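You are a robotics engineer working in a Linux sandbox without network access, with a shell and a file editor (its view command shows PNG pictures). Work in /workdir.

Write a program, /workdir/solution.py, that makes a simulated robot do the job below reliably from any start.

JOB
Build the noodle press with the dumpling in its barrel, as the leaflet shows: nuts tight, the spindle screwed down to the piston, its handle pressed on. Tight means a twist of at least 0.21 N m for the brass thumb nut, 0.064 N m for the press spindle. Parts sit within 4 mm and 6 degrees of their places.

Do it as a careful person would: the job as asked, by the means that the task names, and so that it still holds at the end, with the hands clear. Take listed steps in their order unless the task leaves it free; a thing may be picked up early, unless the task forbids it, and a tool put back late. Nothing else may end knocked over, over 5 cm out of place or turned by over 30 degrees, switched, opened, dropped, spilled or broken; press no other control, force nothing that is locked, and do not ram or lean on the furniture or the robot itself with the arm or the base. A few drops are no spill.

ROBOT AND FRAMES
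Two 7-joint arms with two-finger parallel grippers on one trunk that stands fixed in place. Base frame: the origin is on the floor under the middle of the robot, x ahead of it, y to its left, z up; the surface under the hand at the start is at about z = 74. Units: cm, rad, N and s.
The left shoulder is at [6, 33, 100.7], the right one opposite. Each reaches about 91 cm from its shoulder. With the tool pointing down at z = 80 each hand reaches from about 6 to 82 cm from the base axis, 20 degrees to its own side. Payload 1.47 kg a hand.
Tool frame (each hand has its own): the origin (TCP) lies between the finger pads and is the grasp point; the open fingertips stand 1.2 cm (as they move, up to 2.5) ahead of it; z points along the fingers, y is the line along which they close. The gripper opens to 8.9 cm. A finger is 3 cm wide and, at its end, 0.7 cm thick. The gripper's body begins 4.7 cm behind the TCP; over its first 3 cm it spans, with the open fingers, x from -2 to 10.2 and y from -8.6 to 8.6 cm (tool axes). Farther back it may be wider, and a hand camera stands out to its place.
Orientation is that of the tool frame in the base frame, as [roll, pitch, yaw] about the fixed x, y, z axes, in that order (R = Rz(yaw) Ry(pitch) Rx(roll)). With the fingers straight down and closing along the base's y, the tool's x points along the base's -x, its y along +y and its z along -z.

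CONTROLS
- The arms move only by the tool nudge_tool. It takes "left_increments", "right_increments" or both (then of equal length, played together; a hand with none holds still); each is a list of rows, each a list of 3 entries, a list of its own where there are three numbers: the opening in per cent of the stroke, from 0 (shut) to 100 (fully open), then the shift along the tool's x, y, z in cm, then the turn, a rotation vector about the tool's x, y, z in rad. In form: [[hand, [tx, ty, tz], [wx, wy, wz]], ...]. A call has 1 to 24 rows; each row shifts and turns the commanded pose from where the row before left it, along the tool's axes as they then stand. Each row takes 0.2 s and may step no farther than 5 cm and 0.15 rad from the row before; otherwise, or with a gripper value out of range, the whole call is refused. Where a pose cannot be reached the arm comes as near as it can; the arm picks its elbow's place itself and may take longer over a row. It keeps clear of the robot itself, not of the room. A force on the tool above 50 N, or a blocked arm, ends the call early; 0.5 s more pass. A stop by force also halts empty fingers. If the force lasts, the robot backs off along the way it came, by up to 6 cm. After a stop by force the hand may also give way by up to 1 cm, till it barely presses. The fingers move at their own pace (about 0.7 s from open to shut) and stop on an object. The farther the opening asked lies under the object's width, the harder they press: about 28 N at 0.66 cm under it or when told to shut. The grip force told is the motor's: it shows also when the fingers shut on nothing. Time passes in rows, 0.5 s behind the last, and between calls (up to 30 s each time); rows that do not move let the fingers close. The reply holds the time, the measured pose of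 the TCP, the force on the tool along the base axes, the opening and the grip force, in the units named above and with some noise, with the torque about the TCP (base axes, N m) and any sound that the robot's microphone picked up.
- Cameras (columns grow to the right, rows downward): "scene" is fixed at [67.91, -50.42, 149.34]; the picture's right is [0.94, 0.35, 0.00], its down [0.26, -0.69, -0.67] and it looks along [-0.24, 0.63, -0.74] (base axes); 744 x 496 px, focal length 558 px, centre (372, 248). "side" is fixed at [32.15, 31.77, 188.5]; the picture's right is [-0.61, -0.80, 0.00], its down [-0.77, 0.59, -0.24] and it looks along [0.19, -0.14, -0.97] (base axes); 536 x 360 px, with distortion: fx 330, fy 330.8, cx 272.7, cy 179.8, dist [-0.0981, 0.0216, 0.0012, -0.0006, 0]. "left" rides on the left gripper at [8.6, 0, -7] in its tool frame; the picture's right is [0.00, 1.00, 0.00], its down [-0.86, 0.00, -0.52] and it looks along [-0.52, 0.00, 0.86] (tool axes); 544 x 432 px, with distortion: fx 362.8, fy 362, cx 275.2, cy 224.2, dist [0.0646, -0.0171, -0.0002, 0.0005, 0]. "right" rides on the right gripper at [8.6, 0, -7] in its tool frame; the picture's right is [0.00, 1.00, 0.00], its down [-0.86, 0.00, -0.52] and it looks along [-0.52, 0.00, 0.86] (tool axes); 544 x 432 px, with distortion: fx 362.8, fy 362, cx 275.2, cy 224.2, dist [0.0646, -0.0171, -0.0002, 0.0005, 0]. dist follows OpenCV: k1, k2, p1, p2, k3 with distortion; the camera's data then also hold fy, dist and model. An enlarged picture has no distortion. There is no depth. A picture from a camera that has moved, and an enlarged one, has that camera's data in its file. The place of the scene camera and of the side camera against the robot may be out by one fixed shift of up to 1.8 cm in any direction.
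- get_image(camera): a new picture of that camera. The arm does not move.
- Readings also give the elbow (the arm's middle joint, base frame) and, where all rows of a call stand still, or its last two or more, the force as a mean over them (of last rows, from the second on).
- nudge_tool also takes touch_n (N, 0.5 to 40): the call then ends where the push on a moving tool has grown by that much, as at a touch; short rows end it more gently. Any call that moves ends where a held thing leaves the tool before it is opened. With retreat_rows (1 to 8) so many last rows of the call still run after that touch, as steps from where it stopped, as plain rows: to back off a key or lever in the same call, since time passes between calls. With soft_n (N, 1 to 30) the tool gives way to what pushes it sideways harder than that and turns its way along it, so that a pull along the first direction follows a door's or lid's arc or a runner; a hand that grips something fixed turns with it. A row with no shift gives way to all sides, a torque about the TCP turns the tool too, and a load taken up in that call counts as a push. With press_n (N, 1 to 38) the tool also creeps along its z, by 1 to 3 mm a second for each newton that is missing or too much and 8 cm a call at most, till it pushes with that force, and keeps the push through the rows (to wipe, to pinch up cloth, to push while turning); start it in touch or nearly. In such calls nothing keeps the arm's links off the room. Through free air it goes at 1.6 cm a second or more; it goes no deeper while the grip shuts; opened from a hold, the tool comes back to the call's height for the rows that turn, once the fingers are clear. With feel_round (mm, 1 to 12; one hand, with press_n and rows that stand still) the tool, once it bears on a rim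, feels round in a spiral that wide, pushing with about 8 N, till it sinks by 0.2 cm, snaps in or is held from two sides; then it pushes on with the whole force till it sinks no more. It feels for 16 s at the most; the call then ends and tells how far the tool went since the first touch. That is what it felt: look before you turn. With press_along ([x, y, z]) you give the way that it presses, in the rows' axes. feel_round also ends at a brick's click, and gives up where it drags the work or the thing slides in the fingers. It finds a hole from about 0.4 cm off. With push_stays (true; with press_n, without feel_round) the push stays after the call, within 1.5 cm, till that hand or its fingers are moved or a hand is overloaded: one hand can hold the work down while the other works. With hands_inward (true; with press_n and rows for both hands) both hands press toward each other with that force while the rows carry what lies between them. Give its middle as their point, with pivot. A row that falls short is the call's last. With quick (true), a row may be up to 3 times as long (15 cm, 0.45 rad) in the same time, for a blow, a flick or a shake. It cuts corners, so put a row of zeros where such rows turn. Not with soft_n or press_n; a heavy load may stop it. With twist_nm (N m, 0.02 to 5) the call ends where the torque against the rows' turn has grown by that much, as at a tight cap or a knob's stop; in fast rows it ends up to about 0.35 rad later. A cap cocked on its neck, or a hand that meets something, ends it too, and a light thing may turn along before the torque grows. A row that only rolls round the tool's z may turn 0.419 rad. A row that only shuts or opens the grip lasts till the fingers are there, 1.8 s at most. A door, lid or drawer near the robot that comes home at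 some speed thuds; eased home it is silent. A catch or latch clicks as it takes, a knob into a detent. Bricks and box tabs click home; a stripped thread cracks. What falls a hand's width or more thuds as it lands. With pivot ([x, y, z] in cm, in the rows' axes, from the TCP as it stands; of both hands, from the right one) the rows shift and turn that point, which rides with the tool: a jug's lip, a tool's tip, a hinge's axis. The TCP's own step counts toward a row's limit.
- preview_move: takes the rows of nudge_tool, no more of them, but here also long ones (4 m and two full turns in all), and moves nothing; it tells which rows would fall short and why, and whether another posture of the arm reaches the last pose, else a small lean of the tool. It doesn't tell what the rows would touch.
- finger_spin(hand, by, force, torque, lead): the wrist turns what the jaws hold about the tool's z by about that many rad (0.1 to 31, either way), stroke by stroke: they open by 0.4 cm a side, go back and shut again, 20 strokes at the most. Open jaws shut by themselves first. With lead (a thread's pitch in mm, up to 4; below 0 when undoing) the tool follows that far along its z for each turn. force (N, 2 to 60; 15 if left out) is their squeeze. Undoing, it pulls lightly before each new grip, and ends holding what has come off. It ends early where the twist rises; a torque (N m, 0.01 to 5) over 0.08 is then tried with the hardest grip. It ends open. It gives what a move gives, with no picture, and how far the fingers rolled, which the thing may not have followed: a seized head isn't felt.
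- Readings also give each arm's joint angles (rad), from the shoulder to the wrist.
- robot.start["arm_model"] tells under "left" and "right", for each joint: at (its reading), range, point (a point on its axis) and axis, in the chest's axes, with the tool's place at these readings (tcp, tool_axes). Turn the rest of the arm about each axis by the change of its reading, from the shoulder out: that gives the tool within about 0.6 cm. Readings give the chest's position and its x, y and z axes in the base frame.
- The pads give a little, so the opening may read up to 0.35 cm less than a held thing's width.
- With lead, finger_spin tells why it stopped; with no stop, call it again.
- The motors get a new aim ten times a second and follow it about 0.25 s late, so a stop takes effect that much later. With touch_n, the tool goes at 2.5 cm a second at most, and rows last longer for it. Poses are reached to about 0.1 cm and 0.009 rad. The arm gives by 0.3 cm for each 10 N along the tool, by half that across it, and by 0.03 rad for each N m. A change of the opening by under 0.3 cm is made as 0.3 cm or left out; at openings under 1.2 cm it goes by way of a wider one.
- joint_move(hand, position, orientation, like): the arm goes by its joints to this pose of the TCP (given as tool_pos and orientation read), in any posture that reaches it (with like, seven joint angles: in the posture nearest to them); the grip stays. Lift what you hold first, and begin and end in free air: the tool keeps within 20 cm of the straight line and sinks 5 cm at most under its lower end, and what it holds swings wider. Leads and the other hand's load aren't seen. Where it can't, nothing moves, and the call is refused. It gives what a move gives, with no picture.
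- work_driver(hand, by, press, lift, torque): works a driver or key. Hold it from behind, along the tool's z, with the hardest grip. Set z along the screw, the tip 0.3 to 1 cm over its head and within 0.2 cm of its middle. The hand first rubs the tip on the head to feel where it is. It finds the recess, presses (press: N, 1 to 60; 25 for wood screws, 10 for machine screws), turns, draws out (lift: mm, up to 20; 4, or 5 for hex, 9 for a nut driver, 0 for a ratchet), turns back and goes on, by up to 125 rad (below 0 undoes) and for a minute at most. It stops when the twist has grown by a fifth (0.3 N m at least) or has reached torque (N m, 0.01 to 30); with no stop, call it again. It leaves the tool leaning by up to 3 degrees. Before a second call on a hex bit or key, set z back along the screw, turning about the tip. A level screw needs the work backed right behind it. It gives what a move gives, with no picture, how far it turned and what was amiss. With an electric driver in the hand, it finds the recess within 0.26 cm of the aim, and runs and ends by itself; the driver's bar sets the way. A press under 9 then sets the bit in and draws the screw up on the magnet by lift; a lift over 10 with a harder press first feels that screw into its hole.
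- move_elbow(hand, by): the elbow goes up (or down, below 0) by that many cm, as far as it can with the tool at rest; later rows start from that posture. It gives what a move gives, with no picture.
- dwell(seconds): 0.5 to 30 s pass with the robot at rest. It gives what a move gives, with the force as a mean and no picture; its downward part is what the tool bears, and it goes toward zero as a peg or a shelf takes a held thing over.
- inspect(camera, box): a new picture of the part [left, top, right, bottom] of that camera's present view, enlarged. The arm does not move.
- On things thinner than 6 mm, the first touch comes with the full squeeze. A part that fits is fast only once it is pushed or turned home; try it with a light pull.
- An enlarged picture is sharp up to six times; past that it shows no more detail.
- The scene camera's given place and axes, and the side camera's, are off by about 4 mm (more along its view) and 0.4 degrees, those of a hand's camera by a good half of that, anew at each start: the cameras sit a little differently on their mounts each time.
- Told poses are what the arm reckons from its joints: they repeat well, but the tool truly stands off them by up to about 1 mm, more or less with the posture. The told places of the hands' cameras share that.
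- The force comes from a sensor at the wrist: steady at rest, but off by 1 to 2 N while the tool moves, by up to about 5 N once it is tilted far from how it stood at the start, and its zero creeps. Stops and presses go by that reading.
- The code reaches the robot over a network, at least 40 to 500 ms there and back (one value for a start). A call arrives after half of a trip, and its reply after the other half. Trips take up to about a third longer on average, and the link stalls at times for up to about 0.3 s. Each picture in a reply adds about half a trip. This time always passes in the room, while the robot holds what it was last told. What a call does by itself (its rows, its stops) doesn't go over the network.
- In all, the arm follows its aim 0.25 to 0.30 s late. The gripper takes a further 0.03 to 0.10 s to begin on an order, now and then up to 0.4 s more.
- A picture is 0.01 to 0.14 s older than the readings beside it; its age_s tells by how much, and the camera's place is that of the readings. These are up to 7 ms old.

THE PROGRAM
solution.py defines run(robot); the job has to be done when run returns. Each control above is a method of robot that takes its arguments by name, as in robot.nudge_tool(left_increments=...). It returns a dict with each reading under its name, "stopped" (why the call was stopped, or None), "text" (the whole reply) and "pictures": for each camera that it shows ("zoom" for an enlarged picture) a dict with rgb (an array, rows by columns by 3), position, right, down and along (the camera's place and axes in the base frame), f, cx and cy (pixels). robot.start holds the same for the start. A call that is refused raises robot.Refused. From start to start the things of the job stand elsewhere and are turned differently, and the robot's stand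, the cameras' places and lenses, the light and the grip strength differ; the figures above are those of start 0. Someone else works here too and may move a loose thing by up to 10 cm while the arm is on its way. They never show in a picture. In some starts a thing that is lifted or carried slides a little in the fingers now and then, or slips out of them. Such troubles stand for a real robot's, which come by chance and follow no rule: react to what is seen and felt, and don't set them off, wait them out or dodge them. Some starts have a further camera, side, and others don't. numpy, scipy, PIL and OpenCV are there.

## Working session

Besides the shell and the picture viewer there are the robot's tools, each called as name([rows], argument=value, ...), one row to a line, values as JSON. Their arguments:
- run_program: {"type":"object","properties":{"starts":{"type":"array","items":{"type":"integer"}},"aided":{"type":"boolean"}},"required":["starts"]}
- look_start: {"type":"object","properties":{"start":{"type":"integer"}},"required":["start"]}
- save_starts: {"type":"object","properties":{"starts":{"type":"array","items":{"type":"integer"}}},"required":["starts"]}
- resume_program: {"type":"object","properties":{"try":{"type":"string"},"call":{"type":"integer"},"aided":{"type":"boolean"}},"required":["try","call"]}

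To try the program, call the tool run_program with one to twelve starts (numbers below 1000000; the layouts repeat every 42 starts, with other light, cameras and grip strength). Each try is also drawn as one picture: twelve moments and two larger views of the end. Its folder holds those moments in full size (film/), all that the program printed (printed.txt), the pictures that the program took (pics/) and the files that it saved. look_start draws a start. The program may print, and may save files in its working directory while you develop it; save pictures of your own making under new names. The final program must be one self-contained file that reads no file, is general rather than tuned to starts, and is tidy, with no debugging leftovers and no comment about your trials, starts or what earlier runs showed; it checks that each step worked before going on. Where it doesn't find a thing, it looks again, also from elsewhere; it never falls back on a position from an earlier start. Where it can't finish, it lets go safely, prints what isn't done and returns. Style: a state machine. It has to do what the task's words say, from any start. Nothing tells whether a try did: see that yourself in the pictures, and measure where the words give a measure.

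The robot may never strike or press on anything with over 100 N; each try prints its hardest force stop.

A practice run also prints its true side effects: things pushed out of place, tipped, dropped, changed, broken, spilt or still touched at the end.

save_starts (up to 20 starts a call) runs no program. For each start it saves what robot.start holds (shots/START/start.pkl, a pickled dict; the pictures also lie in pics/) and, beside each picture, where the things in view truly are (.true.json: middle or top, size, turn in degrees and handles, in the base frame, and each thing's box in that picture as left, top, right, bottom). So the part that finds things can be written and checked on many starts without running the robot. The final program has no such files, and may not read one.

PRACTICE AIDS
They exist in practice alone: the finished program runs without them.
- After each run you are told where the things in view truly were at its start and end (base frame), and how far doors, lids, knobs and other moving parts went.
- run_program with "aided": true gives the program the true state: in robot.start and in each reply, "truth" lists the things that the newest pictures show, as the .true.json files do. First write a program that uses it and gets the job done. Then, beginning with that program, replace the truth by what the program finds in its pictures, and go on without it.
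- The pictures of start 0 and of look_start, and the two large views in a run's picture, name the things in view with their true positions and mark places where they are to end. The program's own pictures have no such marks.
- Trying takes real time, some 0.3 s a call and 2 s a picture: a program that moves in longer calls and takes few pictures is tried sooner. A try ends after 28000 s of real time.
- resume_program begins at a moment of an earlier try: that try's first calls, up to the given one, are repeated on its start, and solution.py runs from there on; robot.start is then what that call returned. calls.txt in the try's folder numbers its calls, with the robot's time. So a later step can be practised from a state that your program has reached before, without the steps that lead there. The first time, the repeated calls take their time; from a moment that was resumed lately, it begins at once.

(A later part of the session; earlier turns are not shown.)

```bash
cd /workdir; sed -n 300,560p src/f_job.py; cat dev/z_debug.py; cat tools/build.py; cat dev/x8.py; cat tools/plan42.py; cat tools/vis.py; cat tools/lg.sh; cat tools/ed.py
```

```text
            if self.gap() < (step.entry + inside) / 2:
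                break
        else:
            raise Trouble("it does not go in")
        for _ in range(3):
            if self.gap() > 1:
                self.lower(0.7, 10, 0.5)
        for depth, push in [(0.6 + push / 30, push) for push in step.pushes] or [(0, 4)]:
            self.lower(-depth, push, 0.1)
            if self.gap() < 0.25:
                break
        if not -0.45 < self.gap() < min(max(step.entry - 0.9, 0.45), 2.6):
            raise Trouble("it does not come to rest in its place")
        if step.kind == "leg":
            self.free_peg()
        return State.RELEASE

    def free_peg(self):
        """Turns a leg's square peg to one end of its play and back to the middle, where it does not bind."""
        arm, axis = self.arm, upright(self.part.pose.p)
        arm.follow([axis @ upright(-0.2 * UP, angle) @ axis.inverse() @ arm.pose
                    for angle in (0, 0.1, 0.1, 0.055, 0.055, 0.055)])

    def release(self):
        scene, part = self.scene, self.part
        self.let_go()
        part.pose = scene.place(self.step)
        if part.kind == "dumpling":
            part.pose.p[2] = scene.built("barrel")[0].pose.p[2]
        scene.loose.remove(part)
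        scene.press.append(part)
        return State.CHECK

    def inspect_press(self, aims):
        """A view of the press from where the hand sees the most of some points."""
        arm, stations = self.arm, itertools.product((24, 32), (0, 15, 30, -15), (0, 40, -40, 80, -80, 120, -120))
        tools = [arm.viewpoint(aims.mean(0), turn, lean, distance) for distance, lean, turn in stations]
        tools.sort(key=lambda tool: norm(tool.p - arm.pose.p) + 10 * abs(arm.turn(tool) - arm.turn(arm.pose)))
        if tool := lookout(arm, tools, aims, self.scene):
            self.travel(arm, tool)
        return arm.look()

    def is_snapped(self):
        return self.part.kind == "handle" and "snap" in self.link.heard

    def is_in_place(self, body, views):
        """Whether the views show a part upright in its place; a leg that they miss gets a second look."""
        found, others = Body(body.kind, body.pose), [other for other in self.scene.bodies if other is not body]
        if body.kind == "leg":
            seen = follow_leaning(views, found, others) or follow_leaning(
                self.look_round(self.arm, body.middle, [(50, 0, 38), (-50, 0, 38)]), found, others)
            return seen > 0 and found.pose.tilt < 0.04
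        fit(views, [Group([found], [0.3, 0.3, 0.3, 0.04, 0.04, 0])], 0.5, others)
        if max(likeness([view], [found], others) or 0 for view in views) < 0.36:
            return False
        if body.kind == "dumpling" and not is_pale(views[1:], found, 20):
            return False
        off = found.middle - body.middle
        return self.is_snapped() or (norm(off[:2]) < 0.39 and abs(off[2]) < 0.55 and found.pose.tilt < 0.09)

    def check(self):
        part, scene, legs = self.part, self.scene, self.scene.built("leg")
        crown = part.skin[part.shape.skin[:, 2] > part.shape.height - 0.1] + 0.1 * UP
        views = [self.arm.look(), self.inspect_press(np.r_[crown, *[[leg.top + UP] * 4 for leg in legs]])]
        if not self.see_press(views):
            return State.FIND_PRESS
        for body in legs[::-1] if part.kind == "leg" else [part]:
            if not self.is_in_place(body, views):
                self.part = body
                scene.press.remove(body)
                scene.loose.append(body)
                raise Trouble("it is not in its place")
        if self.step.thread:
            return State.SCREW
        return State.PRESS if part.kind == "handle" and not self.is_snapped() else self.done()

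    def done(self):
        self.todo.pop(0)
        self.failed = []
        return State.CHOOSE

    # ------------------------------------------------------------------------ making it fast

    def screw(self):
        part, step, thread = self.part, self.step, self.step.thread
        arm, run = plan_strokes(self.arms, step, part.pose, self.scene.obstacles(part))
        arm.grip(step.opening)
        self.travel(arm, run[0].near(part.pose))
        if not self.see_press([arm.look()]):
            return State.FIND_PRESS
        self.come_in(run[0])
        home = self.scene.press[0].pose.p[2] + thread.home
        turned, stopped, tight = 0.0, False, False
        while not tight:
            if turned > 70:
                raise Trouble("it does not get tight")
            idle = arm.reading("ft_torque")[2]
            arm.grip(0)
            self.check_hold()
            before = arm.turn(arm.pose)
            if stopped:
                stopped, tight = False, self.withstands(idle + thread.tight + 0.07)
            else:
                stopped = self.stroke(run, part.pose.p[2] - home < 1.2 * thread.pitch)
            angle = before - arm.turn(arm.pose)
            turned += angle
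            part.pose.p[2] = max(home, part.pose.p[2] - angle * thread.pitch / (2 * math.pi))
            if not tight:
                arm.grip(step.opening)
                self.swing_back(run)
        if part.pose.p[2] - home > 0.4 * (step.seat - thread.home):
            raise Trouble("it jams before it is down")
        self.let_go()
        part.pose.p[2] = home
        return self.done()

    def stroke(self, run, slowly):
        """Turns the held part clockwise as far as the wrist goes; tells whether the twist stopped it."""
        arm, thread, span = self.arm, self.step.thread, rad(15) * (len(run) - 1)
        sink, twist = -(0.1 + span * thread.pitch / (4 * math.pi)) * UP, thread.tight + 0.13
        if run[0].lean:
            poses = [self.part.pose @ grasp.pose + sink for grasp in run]
            return arm.follow([pose for a, b in zip([arm.pose, *poses], poses) for pose in arm.between(a, b)],
                              twist_nm=twist)
        count = math.ceil(span / (0.13 if slowly else 0.3))
        arm.nudge([(sink @ arm.pose.R, STILL)])
        return arm.nudge([(STILL, span / count * UP)] * count, twist_nm=twist)

    def withstands(self, twist):
        """Turns the held part on by small steps; tells whether the twist, read at rest, gets that high."""
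        arm, axis = self.arm, upright(self.part.pose.p)
        step = arm.pose.inverse() @ axis @ upright(yaw=-0.1) @ axis.inverse() @ arm.pose
        for _ in range(9):
            arm.nudge([(step.p, rotvec(step.R))])
            if arm.reading("ft_torque")[2] >= twist:
                return True
        return False

    def swing_back(self, run):
        """Brings the open fingers back to the start of a stroke."""
        arm, poses = self.arm, [self.part.pose @ grasp.pose for grasp in reversed(run)]
        if run[0].lean:
            arm.move(*[pose for pose in poses[:-1] if arm.turn(pose) > arm.turn(arm.pose)], poses[-1])
        else:
            angle = arm.turn(poses[-1]) - arm.turn(arm.pose)
            count = max(1, math.ceil(angle / 0.4))
            arm.nudge([(STILL, -angle / count * UP)] * count)
            arm.follow([poses[-1]])

    def press(self):
        """Presses on the handle's hub with the shut fingers until it snaps on."""
        arm, tools = self.arm, [self.part.pose @ grasp.pose for grasp in grasps(self.step, (0, 10, -10, 20, -20))]
        tools = [Pose(self.part.top + 1.5 * UP - fingertip(0) * tool.R[:, 2], tool.R) for tool in tools]
        arm.grip(0)
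        self.travel(arm, next((tool for tool, slack in zip(tools, arm.slack(tools)) if slack > 0), tools[0]))
        if arm.creep(-2.3 * UP, 6, 0.1):
            for force in (22, 30, 38):
                if not self.is_snapped():
                    arm.press_down(force)
        arm.move(arm.pose + 4 * UP)
        arm.grip(self.step.opening)
        if not self.is_snapped():
            raise Trouble("it does not snap on")
        return State.CHECK

    # ----------------------------------------------------------------------------- trouble

    def recover(self):
        arm, part, step, scene = self.arm, self.part, self.step, self.scene
        over = arm.load and norm((part.pose.p - scene.place(step).p)[:2]) < 1.5
        if arm.load and self.is_held():
            if over and self.gap() < step.entry + 3:
                arm.move(arm.pose + (step.entry + 3.5 - self.gap()) * UP, step=0.8)
            if len(self.failed) > PATIENCE:
                return State.GIVE_UP
            if not step.probes and self.failed.count(self.plan) > 1:
                self.plan = Plan(arm, self.plan.take, self.plan.take, self.origin)
            return State.PUT_DOWN if self.plan.spot else State.GAUGE if step.probes and over else State.ALIGN
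        if over:
            return State.RELEASE
        arm.load = None
        if clearance(scene.obstacles(), arm.pose, arm.width) < SAFE:
            self.let_go()
        if len(self.failed) > PATIENCE:
            return State.GIVE_UP
        return State.CHECK if part in scene.press else State.SEARCH

    def search(self):
        """Looks round where the part was last and, unless it shows clearly there, round the trays and the press."""
        found = self.sightings(self.part.pose.p, 16)
        if all(score <= CLEAR for score, _ in found):
            for each in self.scene.trays + self.scene.press[:1]:
                found += self.sightings(each.pose.p, 26)
        score, body = max(found, key=lambda each: each[0], default=(0, None))
        if score <= FAINT:
            raise Trouble("it is nowhere to be seen")
        self.part.pose = body.pose
        return State.CHOOSE

    def sightings(self, centre, span):
        """Where the lost part may be round centre, standing, propped up or stuck in its seat: (likeness, body)."""
        part, scene, target = self.part, self.scene, np.array([*centre[:2], TRAY])
        arm = min(self.arms, key=lambda arm: norm(target - arm.shoulder))
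        arm.grip(STROKE)
        views = self.look_round(arm, target, [(70, 10, 42), (-70, 10, 42), (0, 30, 40)])
        scene.loose.remove(part)
        found = [each for tilt in (0, *self.step.falls)
                 for each in self.candidates(views, part.kind, target, (span, span), True, tilt)]
        for askew in [Body(part.kind, body.pose) for _, body in found]:
            found.append((follow_leaning(views, askew, scene.bodies) - 0.05, askew))
        found = [(score, body) for score, body in found if scene.is_free(body, -0.5 if score > 0.6 else -0.1)]
        stuck = Body(part.kind, part.pose)
        if (score := follow_leaning(views, stuck, scene.bodies)) > CLEAR:
            found.append((score, stuck))
        scene.loose.append(part)
        return found

    def find_press(self):
        scene = self.scene
        views = self.look_round(self.arm, scene.press[0].pose.p, [(0, 20, 48), (60, 10, 48), (-60, 10, 48)])
        for step, count in ((0.8, 15), (0.4, 3)):
            follow_sliding(views, scene.press, step, count, scene.loose)
        raise Trouble("the press has been moved" if self.see_press(views) else "the press is nowhere to be seen")

    def gauge(self):
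        arm, step, place = self.arm, self.step, self.scene.place(self.step)
        arm.hold = self.plan.take.pose.inverse()
        points, spots = self.scene.obstacles(arm.load), [place @ Pose(probe) for probe in step.probes]
        spot = max(spots, key=lambda spot: clearance(points, self.plan.tool(spot), arm.width))
        self.travel(arm, self.plan.tool(spot) + (step.entry + 3.5) * UP)
        if not arm.creep(-(step.entry + 4) * UP, 5, 0.12):
            raise Trouble("its lower end meets nothing")
        self.check_hold()
        arm.load.pose = arm.load.pose + (spot.p[2] - arm.load.pose.p[2]) * UP
        arm.take(arm.load)
        arm.move(arm.pose + (step.entry + 3.5) * UP)
        return State.ALIGN

    # ----------------------------------------------------------------------------- the end

    def finish(self):
        print("The noodle press is built.")
        for arm in self.arms:
            self.park(arm)
        return State.END

    def give_up(self):
        print("Not done:", ", ".join(step.kind for step in self.todo))
        arm = self.arm
        if arm and arm.load:
            with contextlib.suppress(Trouble):
                self.travel(arm, self.origin @ arm.hold.inverse() + 4.5 * UP)
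            arm.creep((TABLE - 0.5 - arm.load.pose.p[2]) * UP, 5, 0.2)
            self.let_go()
        for arm in self.arms:
            self.park(arm)
        return State.END


def run(robot):
    Job(robot).run()


# ======================= development wrapper =======================
import io, pickle, base64, time, traceback, zlib
np.set_printoptions(suppress=True, precision=2, linewidth=200)
_G = globals()
class _P(pickle.Pickler):
    def persistent_id(s, o):
        if isinstance(o, type) and _G.get(o.__name__) is o and o is not Rotation: return ('c', o.__name__)
        if isinstance(o, Link): return ('l', 0)
        if isinstance(o, np.ndarray) and o.size > 200000: return ('n', 0)
        if isinstance(o, Step): return ('s', o.kind)
def _dumps(o):
    b = io.BytesIO(); _P(b).dump(o); return b.getvalue()
def _loads(b, link):
    class U(pickle.Unpickler):
        def persistent_load(s, i): return _G[i[1]] if i[0] == 'c' else link if i[0] == 'l' else None if i[0] == 'n' else STEPS[i[1]]
    return U(io.BytesIO(b)).load()
_D = dict(n=0, job=None, state=None, snaps=[], looks=[], log=None, pics=0, truth=[])
def _log(*a):
    if _D['log'] is None: _D['log'] = open('log.txt', 'w')
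    print(*a, file=_D['log'], flush=True)
_call0 = Link.call
def _call(self, control, **k):
    try: r = _call0(self, control, **k)
    finally: _D['n'] += 1
    hand = k.get('hand') or k.get('camera') or ('left' if 'left_increments' in k else 'right' if 'right_increments' in k else (_D['job'].arm.hand if _D['job'].arm else 'left'))
    opts = {a: (np.round(b, 2).tolist() if not isinstance(b, (str, bool)) else b) for a, b in k.items() if 'incre' not in a and a not in ('hand', 'camera', 'press_along', 'like', 'orientation', 'position')}
    rows = k.get(hand + '_increments')
    extra = [l for l in r['text'].split('\n') if not l.startswith(('clock', 'left_', 'right_', 'chest', 'left joints', 'right joints', 'picture'))]
    if hand in ('left', 'right'):
        g = lambda n: np.array(r[f'{hand}_{n}'])
        _log(f"   #{_D['n']} [{r['clock']:.1f}] {hand[0].upper()} {control[:5]} {len(rows) if rows else ''} {opts or ''} p{g('tool_pos')} f{g('ft_force')} t{g('ft_torque')} w{g('width')} g{g('gripper_force')} q{g('joint angles')[[2,3,6]]}", ' | '.join(extra)[:200] if control != 'get_image' else '')
    if control == 'get_image': _D['pics'] += 1; _D['truth'] = r.get('truth', [])
    return r
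Link.call = _call
_look0 = Arm.look
def _look(self):
    v = _look0(self); job = _D['job']
    _D['looks'].append(dict(n=_D['n'], pic=_D['pics'], hand=self.hand, state=_D['state'].name, job=zlib.compress(_dumps(job)), p=self.pose.p, R=self.pose.R, width=self.width, truth=_D['truth']))
< truncated lines 302-329 >
... _D['snaps'].append((_D['n'], state.name, self.todo[0].kind if self.todo else '', zlib.compress(_dumps(self))))
    if STOP and state.name == STOP[0] and len(self.todo) <= STOP[1] and 'experiment' in _G: experiment(self); return State.END
    if STOP and state.name == STOP[0] and len(self.todo) <= STOP[1]: return State.FINISH if STOP[0] != 'FINISH' else State.END
    p = self.plan
    _log(f"{state.name} {self.todo[0].kind if self.todo else ''} call {_D['n']} t {self.link.reply['clock']:.0f}", f"{p.arm.hand} lean {p.take.lean} facing {p.take.facing*57.3:.0f}->{p.put.facing*57.3:.0f} {'relay' if p.spot else ''}" if state.name == 'REACH' else '')
    try:
        nxt = _enter0(self, state)
    except Trouble as e:
        _log('TROUBLE', e); print(f"  (call {_D['n']}, {state.name})"); _D['troubles'] = _D.get('troubles', 0) + 1
        if _D['troubles'] > MAXTROUBLE: return State.END
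        raise
    finally:
        _save()
    if state.name == 'SURVEY':
        _log('mounts', [a.mount.round(3).tolist() for a in self.arms])
        for b in self.scene.loose + self.scene.press: _log('   ', b.kind, b.pose.p, round(b.pose.yaw * 57.3, 1))
    if state.name == 'SEAT':
        _log(f'      gap {self.gap():.2f}')
        if _D['n'] - _D['snaps'][-1][0] > 5: print(f"  long seat {self.step.kind} (call {_D['n']})")
    return nxt
Job.enter = _enter
def run(robot):
    try:
        if RESUME:
            link = Link(robot); n, state, blob = RESUME
            job = _loads(zlib.decompress(base64.b64decode(blob)), link); _D['n'] = n; _D['job'] = job; _D['state'] = State[state]
            if 'experiment' in _G: return experiment(job)
            job.run(State[state])
        else:
            _D['job'] = job = Job(robot); job.run()
        print('clock', job.link.reply['clock'], 'calls', _D['n'], 'left to do', len(job.todo))
    except Exception:
        print(traceback.format_exc()); _log(traceback.format_exc())
"""build.py [final] [resume=RUN:CALL[:STATE]] [stop=STATE:N] [max=N] [exp=FILE]"""
import sys,glob,pickle,base64
a=dict(x.split('=') if '=' in x else (x,1) for x in sys.argv[1:])
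s=''.join(open(f).read() for f in sorted(glob.glob('/workdir/src/[a-y]_*.py')))
if 'final' not in a:
    res=None
    if 'resume' in a:
        run,call,*st=a['resume'].split(':'); d=f'/workdir/runs/{run}'
        sn=[x for x in pickle.load(open(d+'/state.pkl','rb'))['snaps'] if x[0]==int(call) and (not st or x[1]==st[0])][0]
        res=(sn[0],sn[1],base64.b64encode(sn[3]).decode()); print('resume',d,sn[:3])
    stop=(a['stop'].split(':')[0],int(a['stop'].split(':')[1])) if 'stop' in a else None
    s+=f"\nRESUME={res!r}\nSTOP={stop!r}\nMAXTROUBLE={int(a.get('max',99))}\n"+open('/workdir/dev/z_debug.py').read()
    if 'exp' in a: s+=open(a['exp']).read()
open('/workdir/solution.py','w').write(s); compile(s,'s','exec'); print(len(s.split('\n')),'lines')

def experiment(job):
    import json
    arm, step, link = job.arm, job.step, job.link
    rng = np.random.default_rng(int(link.reply['clock'] * 1000))
    out = open('exp.txt', 'w')
    def truth():
        T = link.reply.get('truth', [])
        f = [t for t in T if t['name'].endswith('foot')]
        if not f: return None
        f = f[0]; near = [t for t in T if t['name'].split()[-1] in ('dish', 'leg') and np.hypot(*(np.array(t['centre']) - f['centre'])[:2]) < 10]
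        near.sort(key=lambda t: t['name'])
        return [round(link.reply['clock'], 1)] + [[*t['centre'], t['yaw'], t['tilt']] for t in [f] + near]
    def fpose(T): return upright([*T[1][:2], 74], rad(T[1][3]))
    link.call('get_image', camera='scene'); T0 = truth()
    F0, seat0 = fpose(T0), arm.pose
    tip0 = tip = arm.load.pose.p.copy(); arm.load = None
    try:
      for k in range(97):
        v = k % 4; rec = dict(k=k, v=v, lean=job.plan.take.lean)
        if k:
            T = truth()
            if not T or len(T) < 4: link.call('get_image', camera='scene'); T = truth()
            if len(T) < 4 or T[3][4] > 3 or T[1][4] > 0: break
            M = fpose(T) @ F0.inverse(); seat = M @ seat0; tip = M(tip0); near = seat @ Pose(-step.back * UP)
            arm.follow([*arm.between(arm.pose, near), *arm.between(near, seat, 2.5), seat, seat])
            arm.grip(0)
            if arm.width < 0.5: break
            seat = arm.pose
            d = np.r_[rng.normal(0, 0.05, 2), 0]; r = rng.normal(0, [0.005, 0.005, 0.02]); rec['d'], rec['r'] = d.round(2).tolist(), (r * 57.3).round(1).tolist()
            goal = Pose(tip + d, rot(r)) @ Pose(-tip) @ seat
            arm.follow([seat + 0.9 * UP, goal + 0.9 * UP, goal + 0.3 * UP]); rec['stop'] = arm.creep(-1.0 * UP, 4, 0.1)
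            rec['dz'] = round(arm.pose.p[2] - seat.p[2], 2)
        rec['f0'], rec['t0'], rec['T0'] = arm.reading('ft_force'), arm.reading('ft_torque'), truth()
        here, axis = arm.pose, upright(tip)
        def turned(a, dz): return axis @ upright(dz * UP, a) @ axis.inverse() @ here
        if v == 0: way = [turned(0, -0.2), turned(0.1, -0.2), turned(0.1, -0.2), turned(0.055, -0.2)]
        if v == 1: way = [turned(0.1, 0), turned(0.1, 0), turned(0.055, 0)]
        if v == 2: way = [turned(0.1, -0.1), turned(0.1, -0.1)]
        if v == 3: way = [turned(0, -0.3), turned(0, -0.6)]
        arm.follow(way + way[-1:] * 2)
        rec['f'], rec['t'] = arm.reading('ft_force'), arm.reading('ft_torque')
        S = [truth()]
        arm.asked = 5.5
        arm.follow([arm.pose, arm.pose, *arm.between(arm.pose, arm.pose @ Pose(-step.back * UP), 2.5)]); S.append(truth())
        for _ in range(12):
            if S[-1] and S[-2] and S[-1][1:3] == S[-2][1:3]: break
            link.call('dwell', seconds=0.5); S.append(truth())
        rec['S'] = S
        print(json.dumps(rec), file=out, flush=True)
    except Trouble as e: print(e)
    print('cycles', k, 'clock', link.reply['clock'])
import sys; sys.path.insert(0,'/workdir/tools')
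from vis import *
class FakeRobot:
    class Refused(Exception): pass
    def __init__(s,n): s.start=pickle.load(open(f'/workdir/shots/{n}/start.pkl','rb'))
def setup(n):
    B=world(n); link=Link(FakeRobot(n)); link.reply=dict(link.reply); arms=[Arm(link,h) for h in('left','right')]
    sc=Scene(); sc.press=[b for b in B if b.kind=='foot']; sc.loose=[b for b in B if b.kind!='foot']
    f=sc.press[0].pose; f.R=rot(wrap(f.yaw,THIRD)*UP)
    legs=sorted([b for b in B if b.kind=='leg'],key=lambda b:b.pose.p[1]); ty=wrap(heading(legs[2].pose.p-legs[0].pose.p)-math.pi/2)
    for dy in (-31.4,32.5):
        P=upright([*(f.p[:2]),0],ty)@Pose([-1.4,dy,0]); sc.trays.append(Tray(P(np.array([[-16.9,-19.5,0],[16.9,-19.5,0],[16.9,19.5,0],[-16.9,19.5,0]]))[:,:2]))
    sc.holders=[Body('holder',upright([*b.pose.p[:2],TRAY])) for b in B if b.kind in('leg','spindle','sleeve')]
    return link,arms,sc
def put(arm,pose,w=None):
    r=arm.link.reply; r[arm.hand+'_tool_pos']=pose.p; r[arm.hand+'_orientation']=Rotation.from_matrix(pose.R).as_euler('xyz')
    if w is not None: r[arm.hand+'_width']=w
    if arm.load: arm.load.pose=pose@arm.hold
def go(arm,goal,sc):
    t=time.time(); a=arm.pose; way=route(arm,goal,sc); put(arm,goal)
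    return f"{sum(norm(p.p-q.p) for p,q in zip([a]+way,way)):.0f}cm/{time.time()-t:.1f}s"
if __name__=='__main__':
  for n in map(int,sys.argv[1:]):
    link,arms,sc=setup(n); print('== start',n,sc.press[0].pose.p,{k:sum(b.kind==k for b in sc.loose) for k in STEPS if sum(b.kind==k for b in sc.loose)!=STEPS[k].count})
    for a in arms: put(a,a.parking)
    for step in LEAFLET:
      for k in range(step.count):
        try:
          part=min([b for b in sc.loose if b.kind==step.kind],key=lambda b:norm(b.pose.p-sc.press[0].pose.p))
          while 1:
            t=time.time(); pl=plan_for(arms,step,part,sc,[]); t=time.time()-t; a=pl.arm; place=pl.spot or sc.place(step)
            o=arms[a is arms[0]]; r0=go(o,o.parking,sc)
            put(a,a.pose,step.opening); r1=go(a,pl.take.near(part.pose)+4*UP,sc); put(a,part.pose@pl.take.pose,step.width); a.take(part)
            pts=sc.obstacles(part); g1=clearance(pts,a.pose,step.opening); s1=a.slack([a.pose])[0]; f1=math.degrees(a.turn(a.pose)); lo=lowest(a.pose,step.width)-TRAY
            put(a,a.pose+3.5*UP); r2=go(a,pl.tool(place)+((0 if pl.spot else step.entry)+2.5)*UP,sc); put(a,pl.tool(place))
            print(f"{step.kind:9s}{a.hand:6s}lean {pl.take.lean:3d} turn {f1:5.0f} {math.degrees(a.turn(a.pose)):5.0f} gap {g1:.1f} {clearance(pts,a.pose,step.opening):.1f} slack {s1:.2f} {a.slack([a.pose])[0]:.2f} low {lo:.2f} plan {t:.1f}s {r0} {r1} {r2}", 'RELAY %s'%place.p.round() if pl.spot else '')
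            a.load=None; put(a,pl.put.near(place),step.opening)
            if not pl.spot: break
          if step.thread:
            a,run=plan_strokes(arms,step,part.pose,sc.obstacles(part)); print('   strokes',a.hand,run[0].lean,len(run))
            part.pose=part.pose+(step.thread.home-step.seat)*UP
        except Trouble as e:
          print('!!!',step.kind,e); 
          for a in arms: a.load=None; put(a,a.parking)
          part.pose=sc.place(step)
        if step.kind=='dumpling': part.pose=part.pose+-4.6*UP
        sc.loose.remove(part); sc.press.append(part)
import sys,json,glob,os,time,importlib.util,pickle
import numpy as np,cv2
from PIL import Image
sys.path.insert(0,'/workdir/tools')
src=''.join(open(f).read() for f in sorted(glob.glob('/workdir/src/[a-y]_*.py')))
open('/tmp/sol_mod.py','w').write(src)
sys.path.insert(0,'/tmp')
from sol_mod import *
import sol_mod as S
from mont import mont
np.set_printoptions(suppress=True,precision=3,linewidth=200)
CAMR=np.array([[0,1,0],[-0.8564,0,-0.5163],[-0.5163,0,0.8564]]).T
def pic(f):
    c=json.load(open(f.replace('.png','.json'))); c['rgb']=np.array(Image.open(f).convert('RGB')); return c
def toolof(c):
    R=np.array([c['right'],c['down'],c['along']]).T@CAMR.T
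    R=Rotation.from_matrix(R).as_matrix()
    return Pose(np.array(c['position'])-R@CAMERA,R)
def load(f,width=8.89,mount=np.zeros(6),tool=None):
    c=pic(f)
    if tool is None and ('left' in os.path.basename(f) or 'right' in os.path.basename(f)): tool=toolof(c)
    v=View(c,tool,width,mount); v.name=f; return v
def draw(view,bodies,others=(),k=2,crop=None,spacing=0.25,out=700):
    im=np.clip(view.rgb,0,255).astype(np.uint8)
    P,T=outline(bodies,view,others); s=view.shows(P); uv=view.project(P)[0]
    if crop is None: lo=np.zeros(2); sz=view.size.astype(float)
    else:
        u=uv[s] if s.any() else uv
        c=(u.min(0)+u.max(0))/2; h=(u.max(0)-u.min(0)).max()/2*1.12+6; lo=c-h; sz=np.array([2*h,2*h]); k=out/(2*h)
    M=np.array([[k,0,-lo[0]*k],[0,k,-lo[1]*k]])
    im=cv2.warpAffine(im,M,(int(sz[0]*k),int(sz[1]*k)),flags=cv2.INTER_CUBIC)
    for p,ok in zip(uv,s):
        q=((p-lo)*k*16).astype(int)
        if np.abs(q).max()<1e6: cv2.circle(im,tuple(map(int,q)),20,(255,0,0) if ok else (0,255,255),-1,cv2.LINE_AA,4)
    return Image.fromarray(im)
def truth_bodies(start):
    T={}
    for f in glob.glob(f'/workdir/shots/{start%42}/pics/*.true.json'):
        for t in json.load(open(f))['things']: T[tuple(t['centre'])]=t
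    return [body_of(t) for t in T.values()]
def body_of(t):
    kind=t['name'].split()[-1]; yaw=rad(t['yaw']+90); c=np.array(t['centre']); c[2]=t['foot_top_z'][0]
    if kind in('plate','yoke'): c-=polar(1.8,yaw)
    return Body(kind,upright(c,yaw))
def world(start):
    B=truth_bodies(start); get=lambda k:sorted([b for b in B if b.kind==k],key=lambda b:-b.pose.p[1])
    n=get('nut'); l=get('leg')
    if len(n)<3: B.append(Body('nut',upright(2*n[1].pose.p-n[0].pose.p)))
    if not get('spindle'): B.append(Body('spindle',upright(l[2].pose.p+(l[2].pose.p-l[1].pose.p)*9.5/7.5)))
    B.append(Body('handle',get('cup')[0].pose@Pose([8.3,3,0])))
    return B
def survey_views(run):
    Rf=sorted(glob.glob(f'/workdir/runs/{run}/pics/*right.png')); Lf=sorted(glob.glob(f'/workdir/runs/{run}/pics/*left.png'))
    if len(Lf)>15: Lf=[Lf[0]]+Lf[2:]
    return [load(f) for f in Lf],[load(f) for f in Rf]
MP=np.array([.3,.3,.3,.006,.006,.006])
def calibrated(run):
    B=world(int(run.split('start')[1])); L,R=survey_views(run)
    B[-1]=search(L[3:5]+L[9:10],'handle',Pose(),B[-1].pose.p,(4,4),2)[0][1]
    G=lambda:[Group([b],[.1,.1,0,0,0,0.02*bool(b.shape.period)] if b.kind!='handle' else [1,1,0,0,0,.05]) for b in B]
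    ml=fit(L,G(),0.6,mount_play=MP); mr=fit(R,G(),0.6,mount_play=MP)
    fit(L+R,G(),0.3)
    return B,L,R,ml,mr
import io,zlib
class _L: pass
def unpick(b,link=None):
    class U(pickle.Unpickler):
        def persistent_load(s,i): return getattr(S,i[1]) if i[0]=='c' else link if i[0]=='l' else None if i[0]=='n' else STEPS[i[1]]
    return U(io.BytesIO(zlib.decompress(b))).load()
def looks(run):
    d=f'/workdir/runs/{run}'; out={}
    L=pickle.load(open(d+'/state.pkl','rb'))['looks']
    F=sorted([f for f in glob.glob(d+'/pics/*.png') if not os.path.basename(f).startswith('000')],key=lambda f:int(os.path.basename(f).split('_')[0]))
    for l in L:
        best=[f for f in F if f.endswith(l['hand']+'.png')]
        if 'pos' not in globals().setdefault('_POS',{}).get(d,{}):
            _POS[d]={'pos':{f:np.array(json.load(open(f.replace('.png','.json')))['position']) for f in F}}
        cam=l['p']+l['R']@CAMERA
        k=l['pic']-1+len(F)-L[-1]['pic']
        l['file']=min(best,key=lambda f:norm(_POS[d]['pos'][f]-cam)+0.02*abs(F.index(f)-k)); out[l['n']]=l
    return out
def getlook(l,mount=None):
    link=_L(); job=unpick(l['job'],link); arm=[a for a in job.arms if a.hand==l['hand']][0]
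    link.reply={l['hand']+'_tool_pos':l['p'],l['hand']+'_orientation':Rotation.from_matrix(l['R']).as_euler('xyz'),l['hand']+'_width':l['width']}
    v=View(pic(l['file']),Pose(l['p'],l['R']),l['width'],arm.mount if mount is None else mount); v.name=l['file']
    return job,arm,v
def bright(im,g=0.55): return Image.fromarray((255*(np.array(im)/255.)**g).astype(np.uint8))
def sheet(ims,cols,out):
    w=max(i.width for i in ims); h=max(i.height for i in ims); rows=-(-len(ims)//cols); M=Image.new('RGB',(w*cols,h*rows))
    for k,i in enumerate(ims): M.paste(i,(k%cols*w,k//cols*h))
    M.save(out)
#!/bin/bash
# lg.sh RUN FROMCALL TOCALL
awk -v a=${2:-0} -v b=${3:-99999} '/^   #[0-9]+/{n=substr($1,2)+0} n>=a&&n<=b' /workdir/runs/$1/log.txt | sed -e "s/; the commanded pose now lies on the row's line, as far along as the tool got//" -e 's/the force on the tool changed by as much as was asked/TOUCH/' -e 's/; the commanded pose is now the measured one//' -e 's/  */ /g' -e 's/\[ /[/g' -e 's/ \]/]/g' -e 's/(\(left\|right\) hand)//' -e "s/'//g"| grep -v "get_i"
s=path=None
def edit(p):
    global s,path
    if path: save()
    path='/workdir/src/'+p; s=open(path).read()
def save(): open(path,'w').write(s)
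def rep(a,b):
    global s
    assert s.count(a)==1,(s.count(a),a)
    s=s.replace(a,b)
def between(a,b,new):
    global s
    assert s.count(a)==1,(s.count(a),a)
    i=s.index(a); j=s.index(b,i); s=s[:i]+new+s[j:]
```

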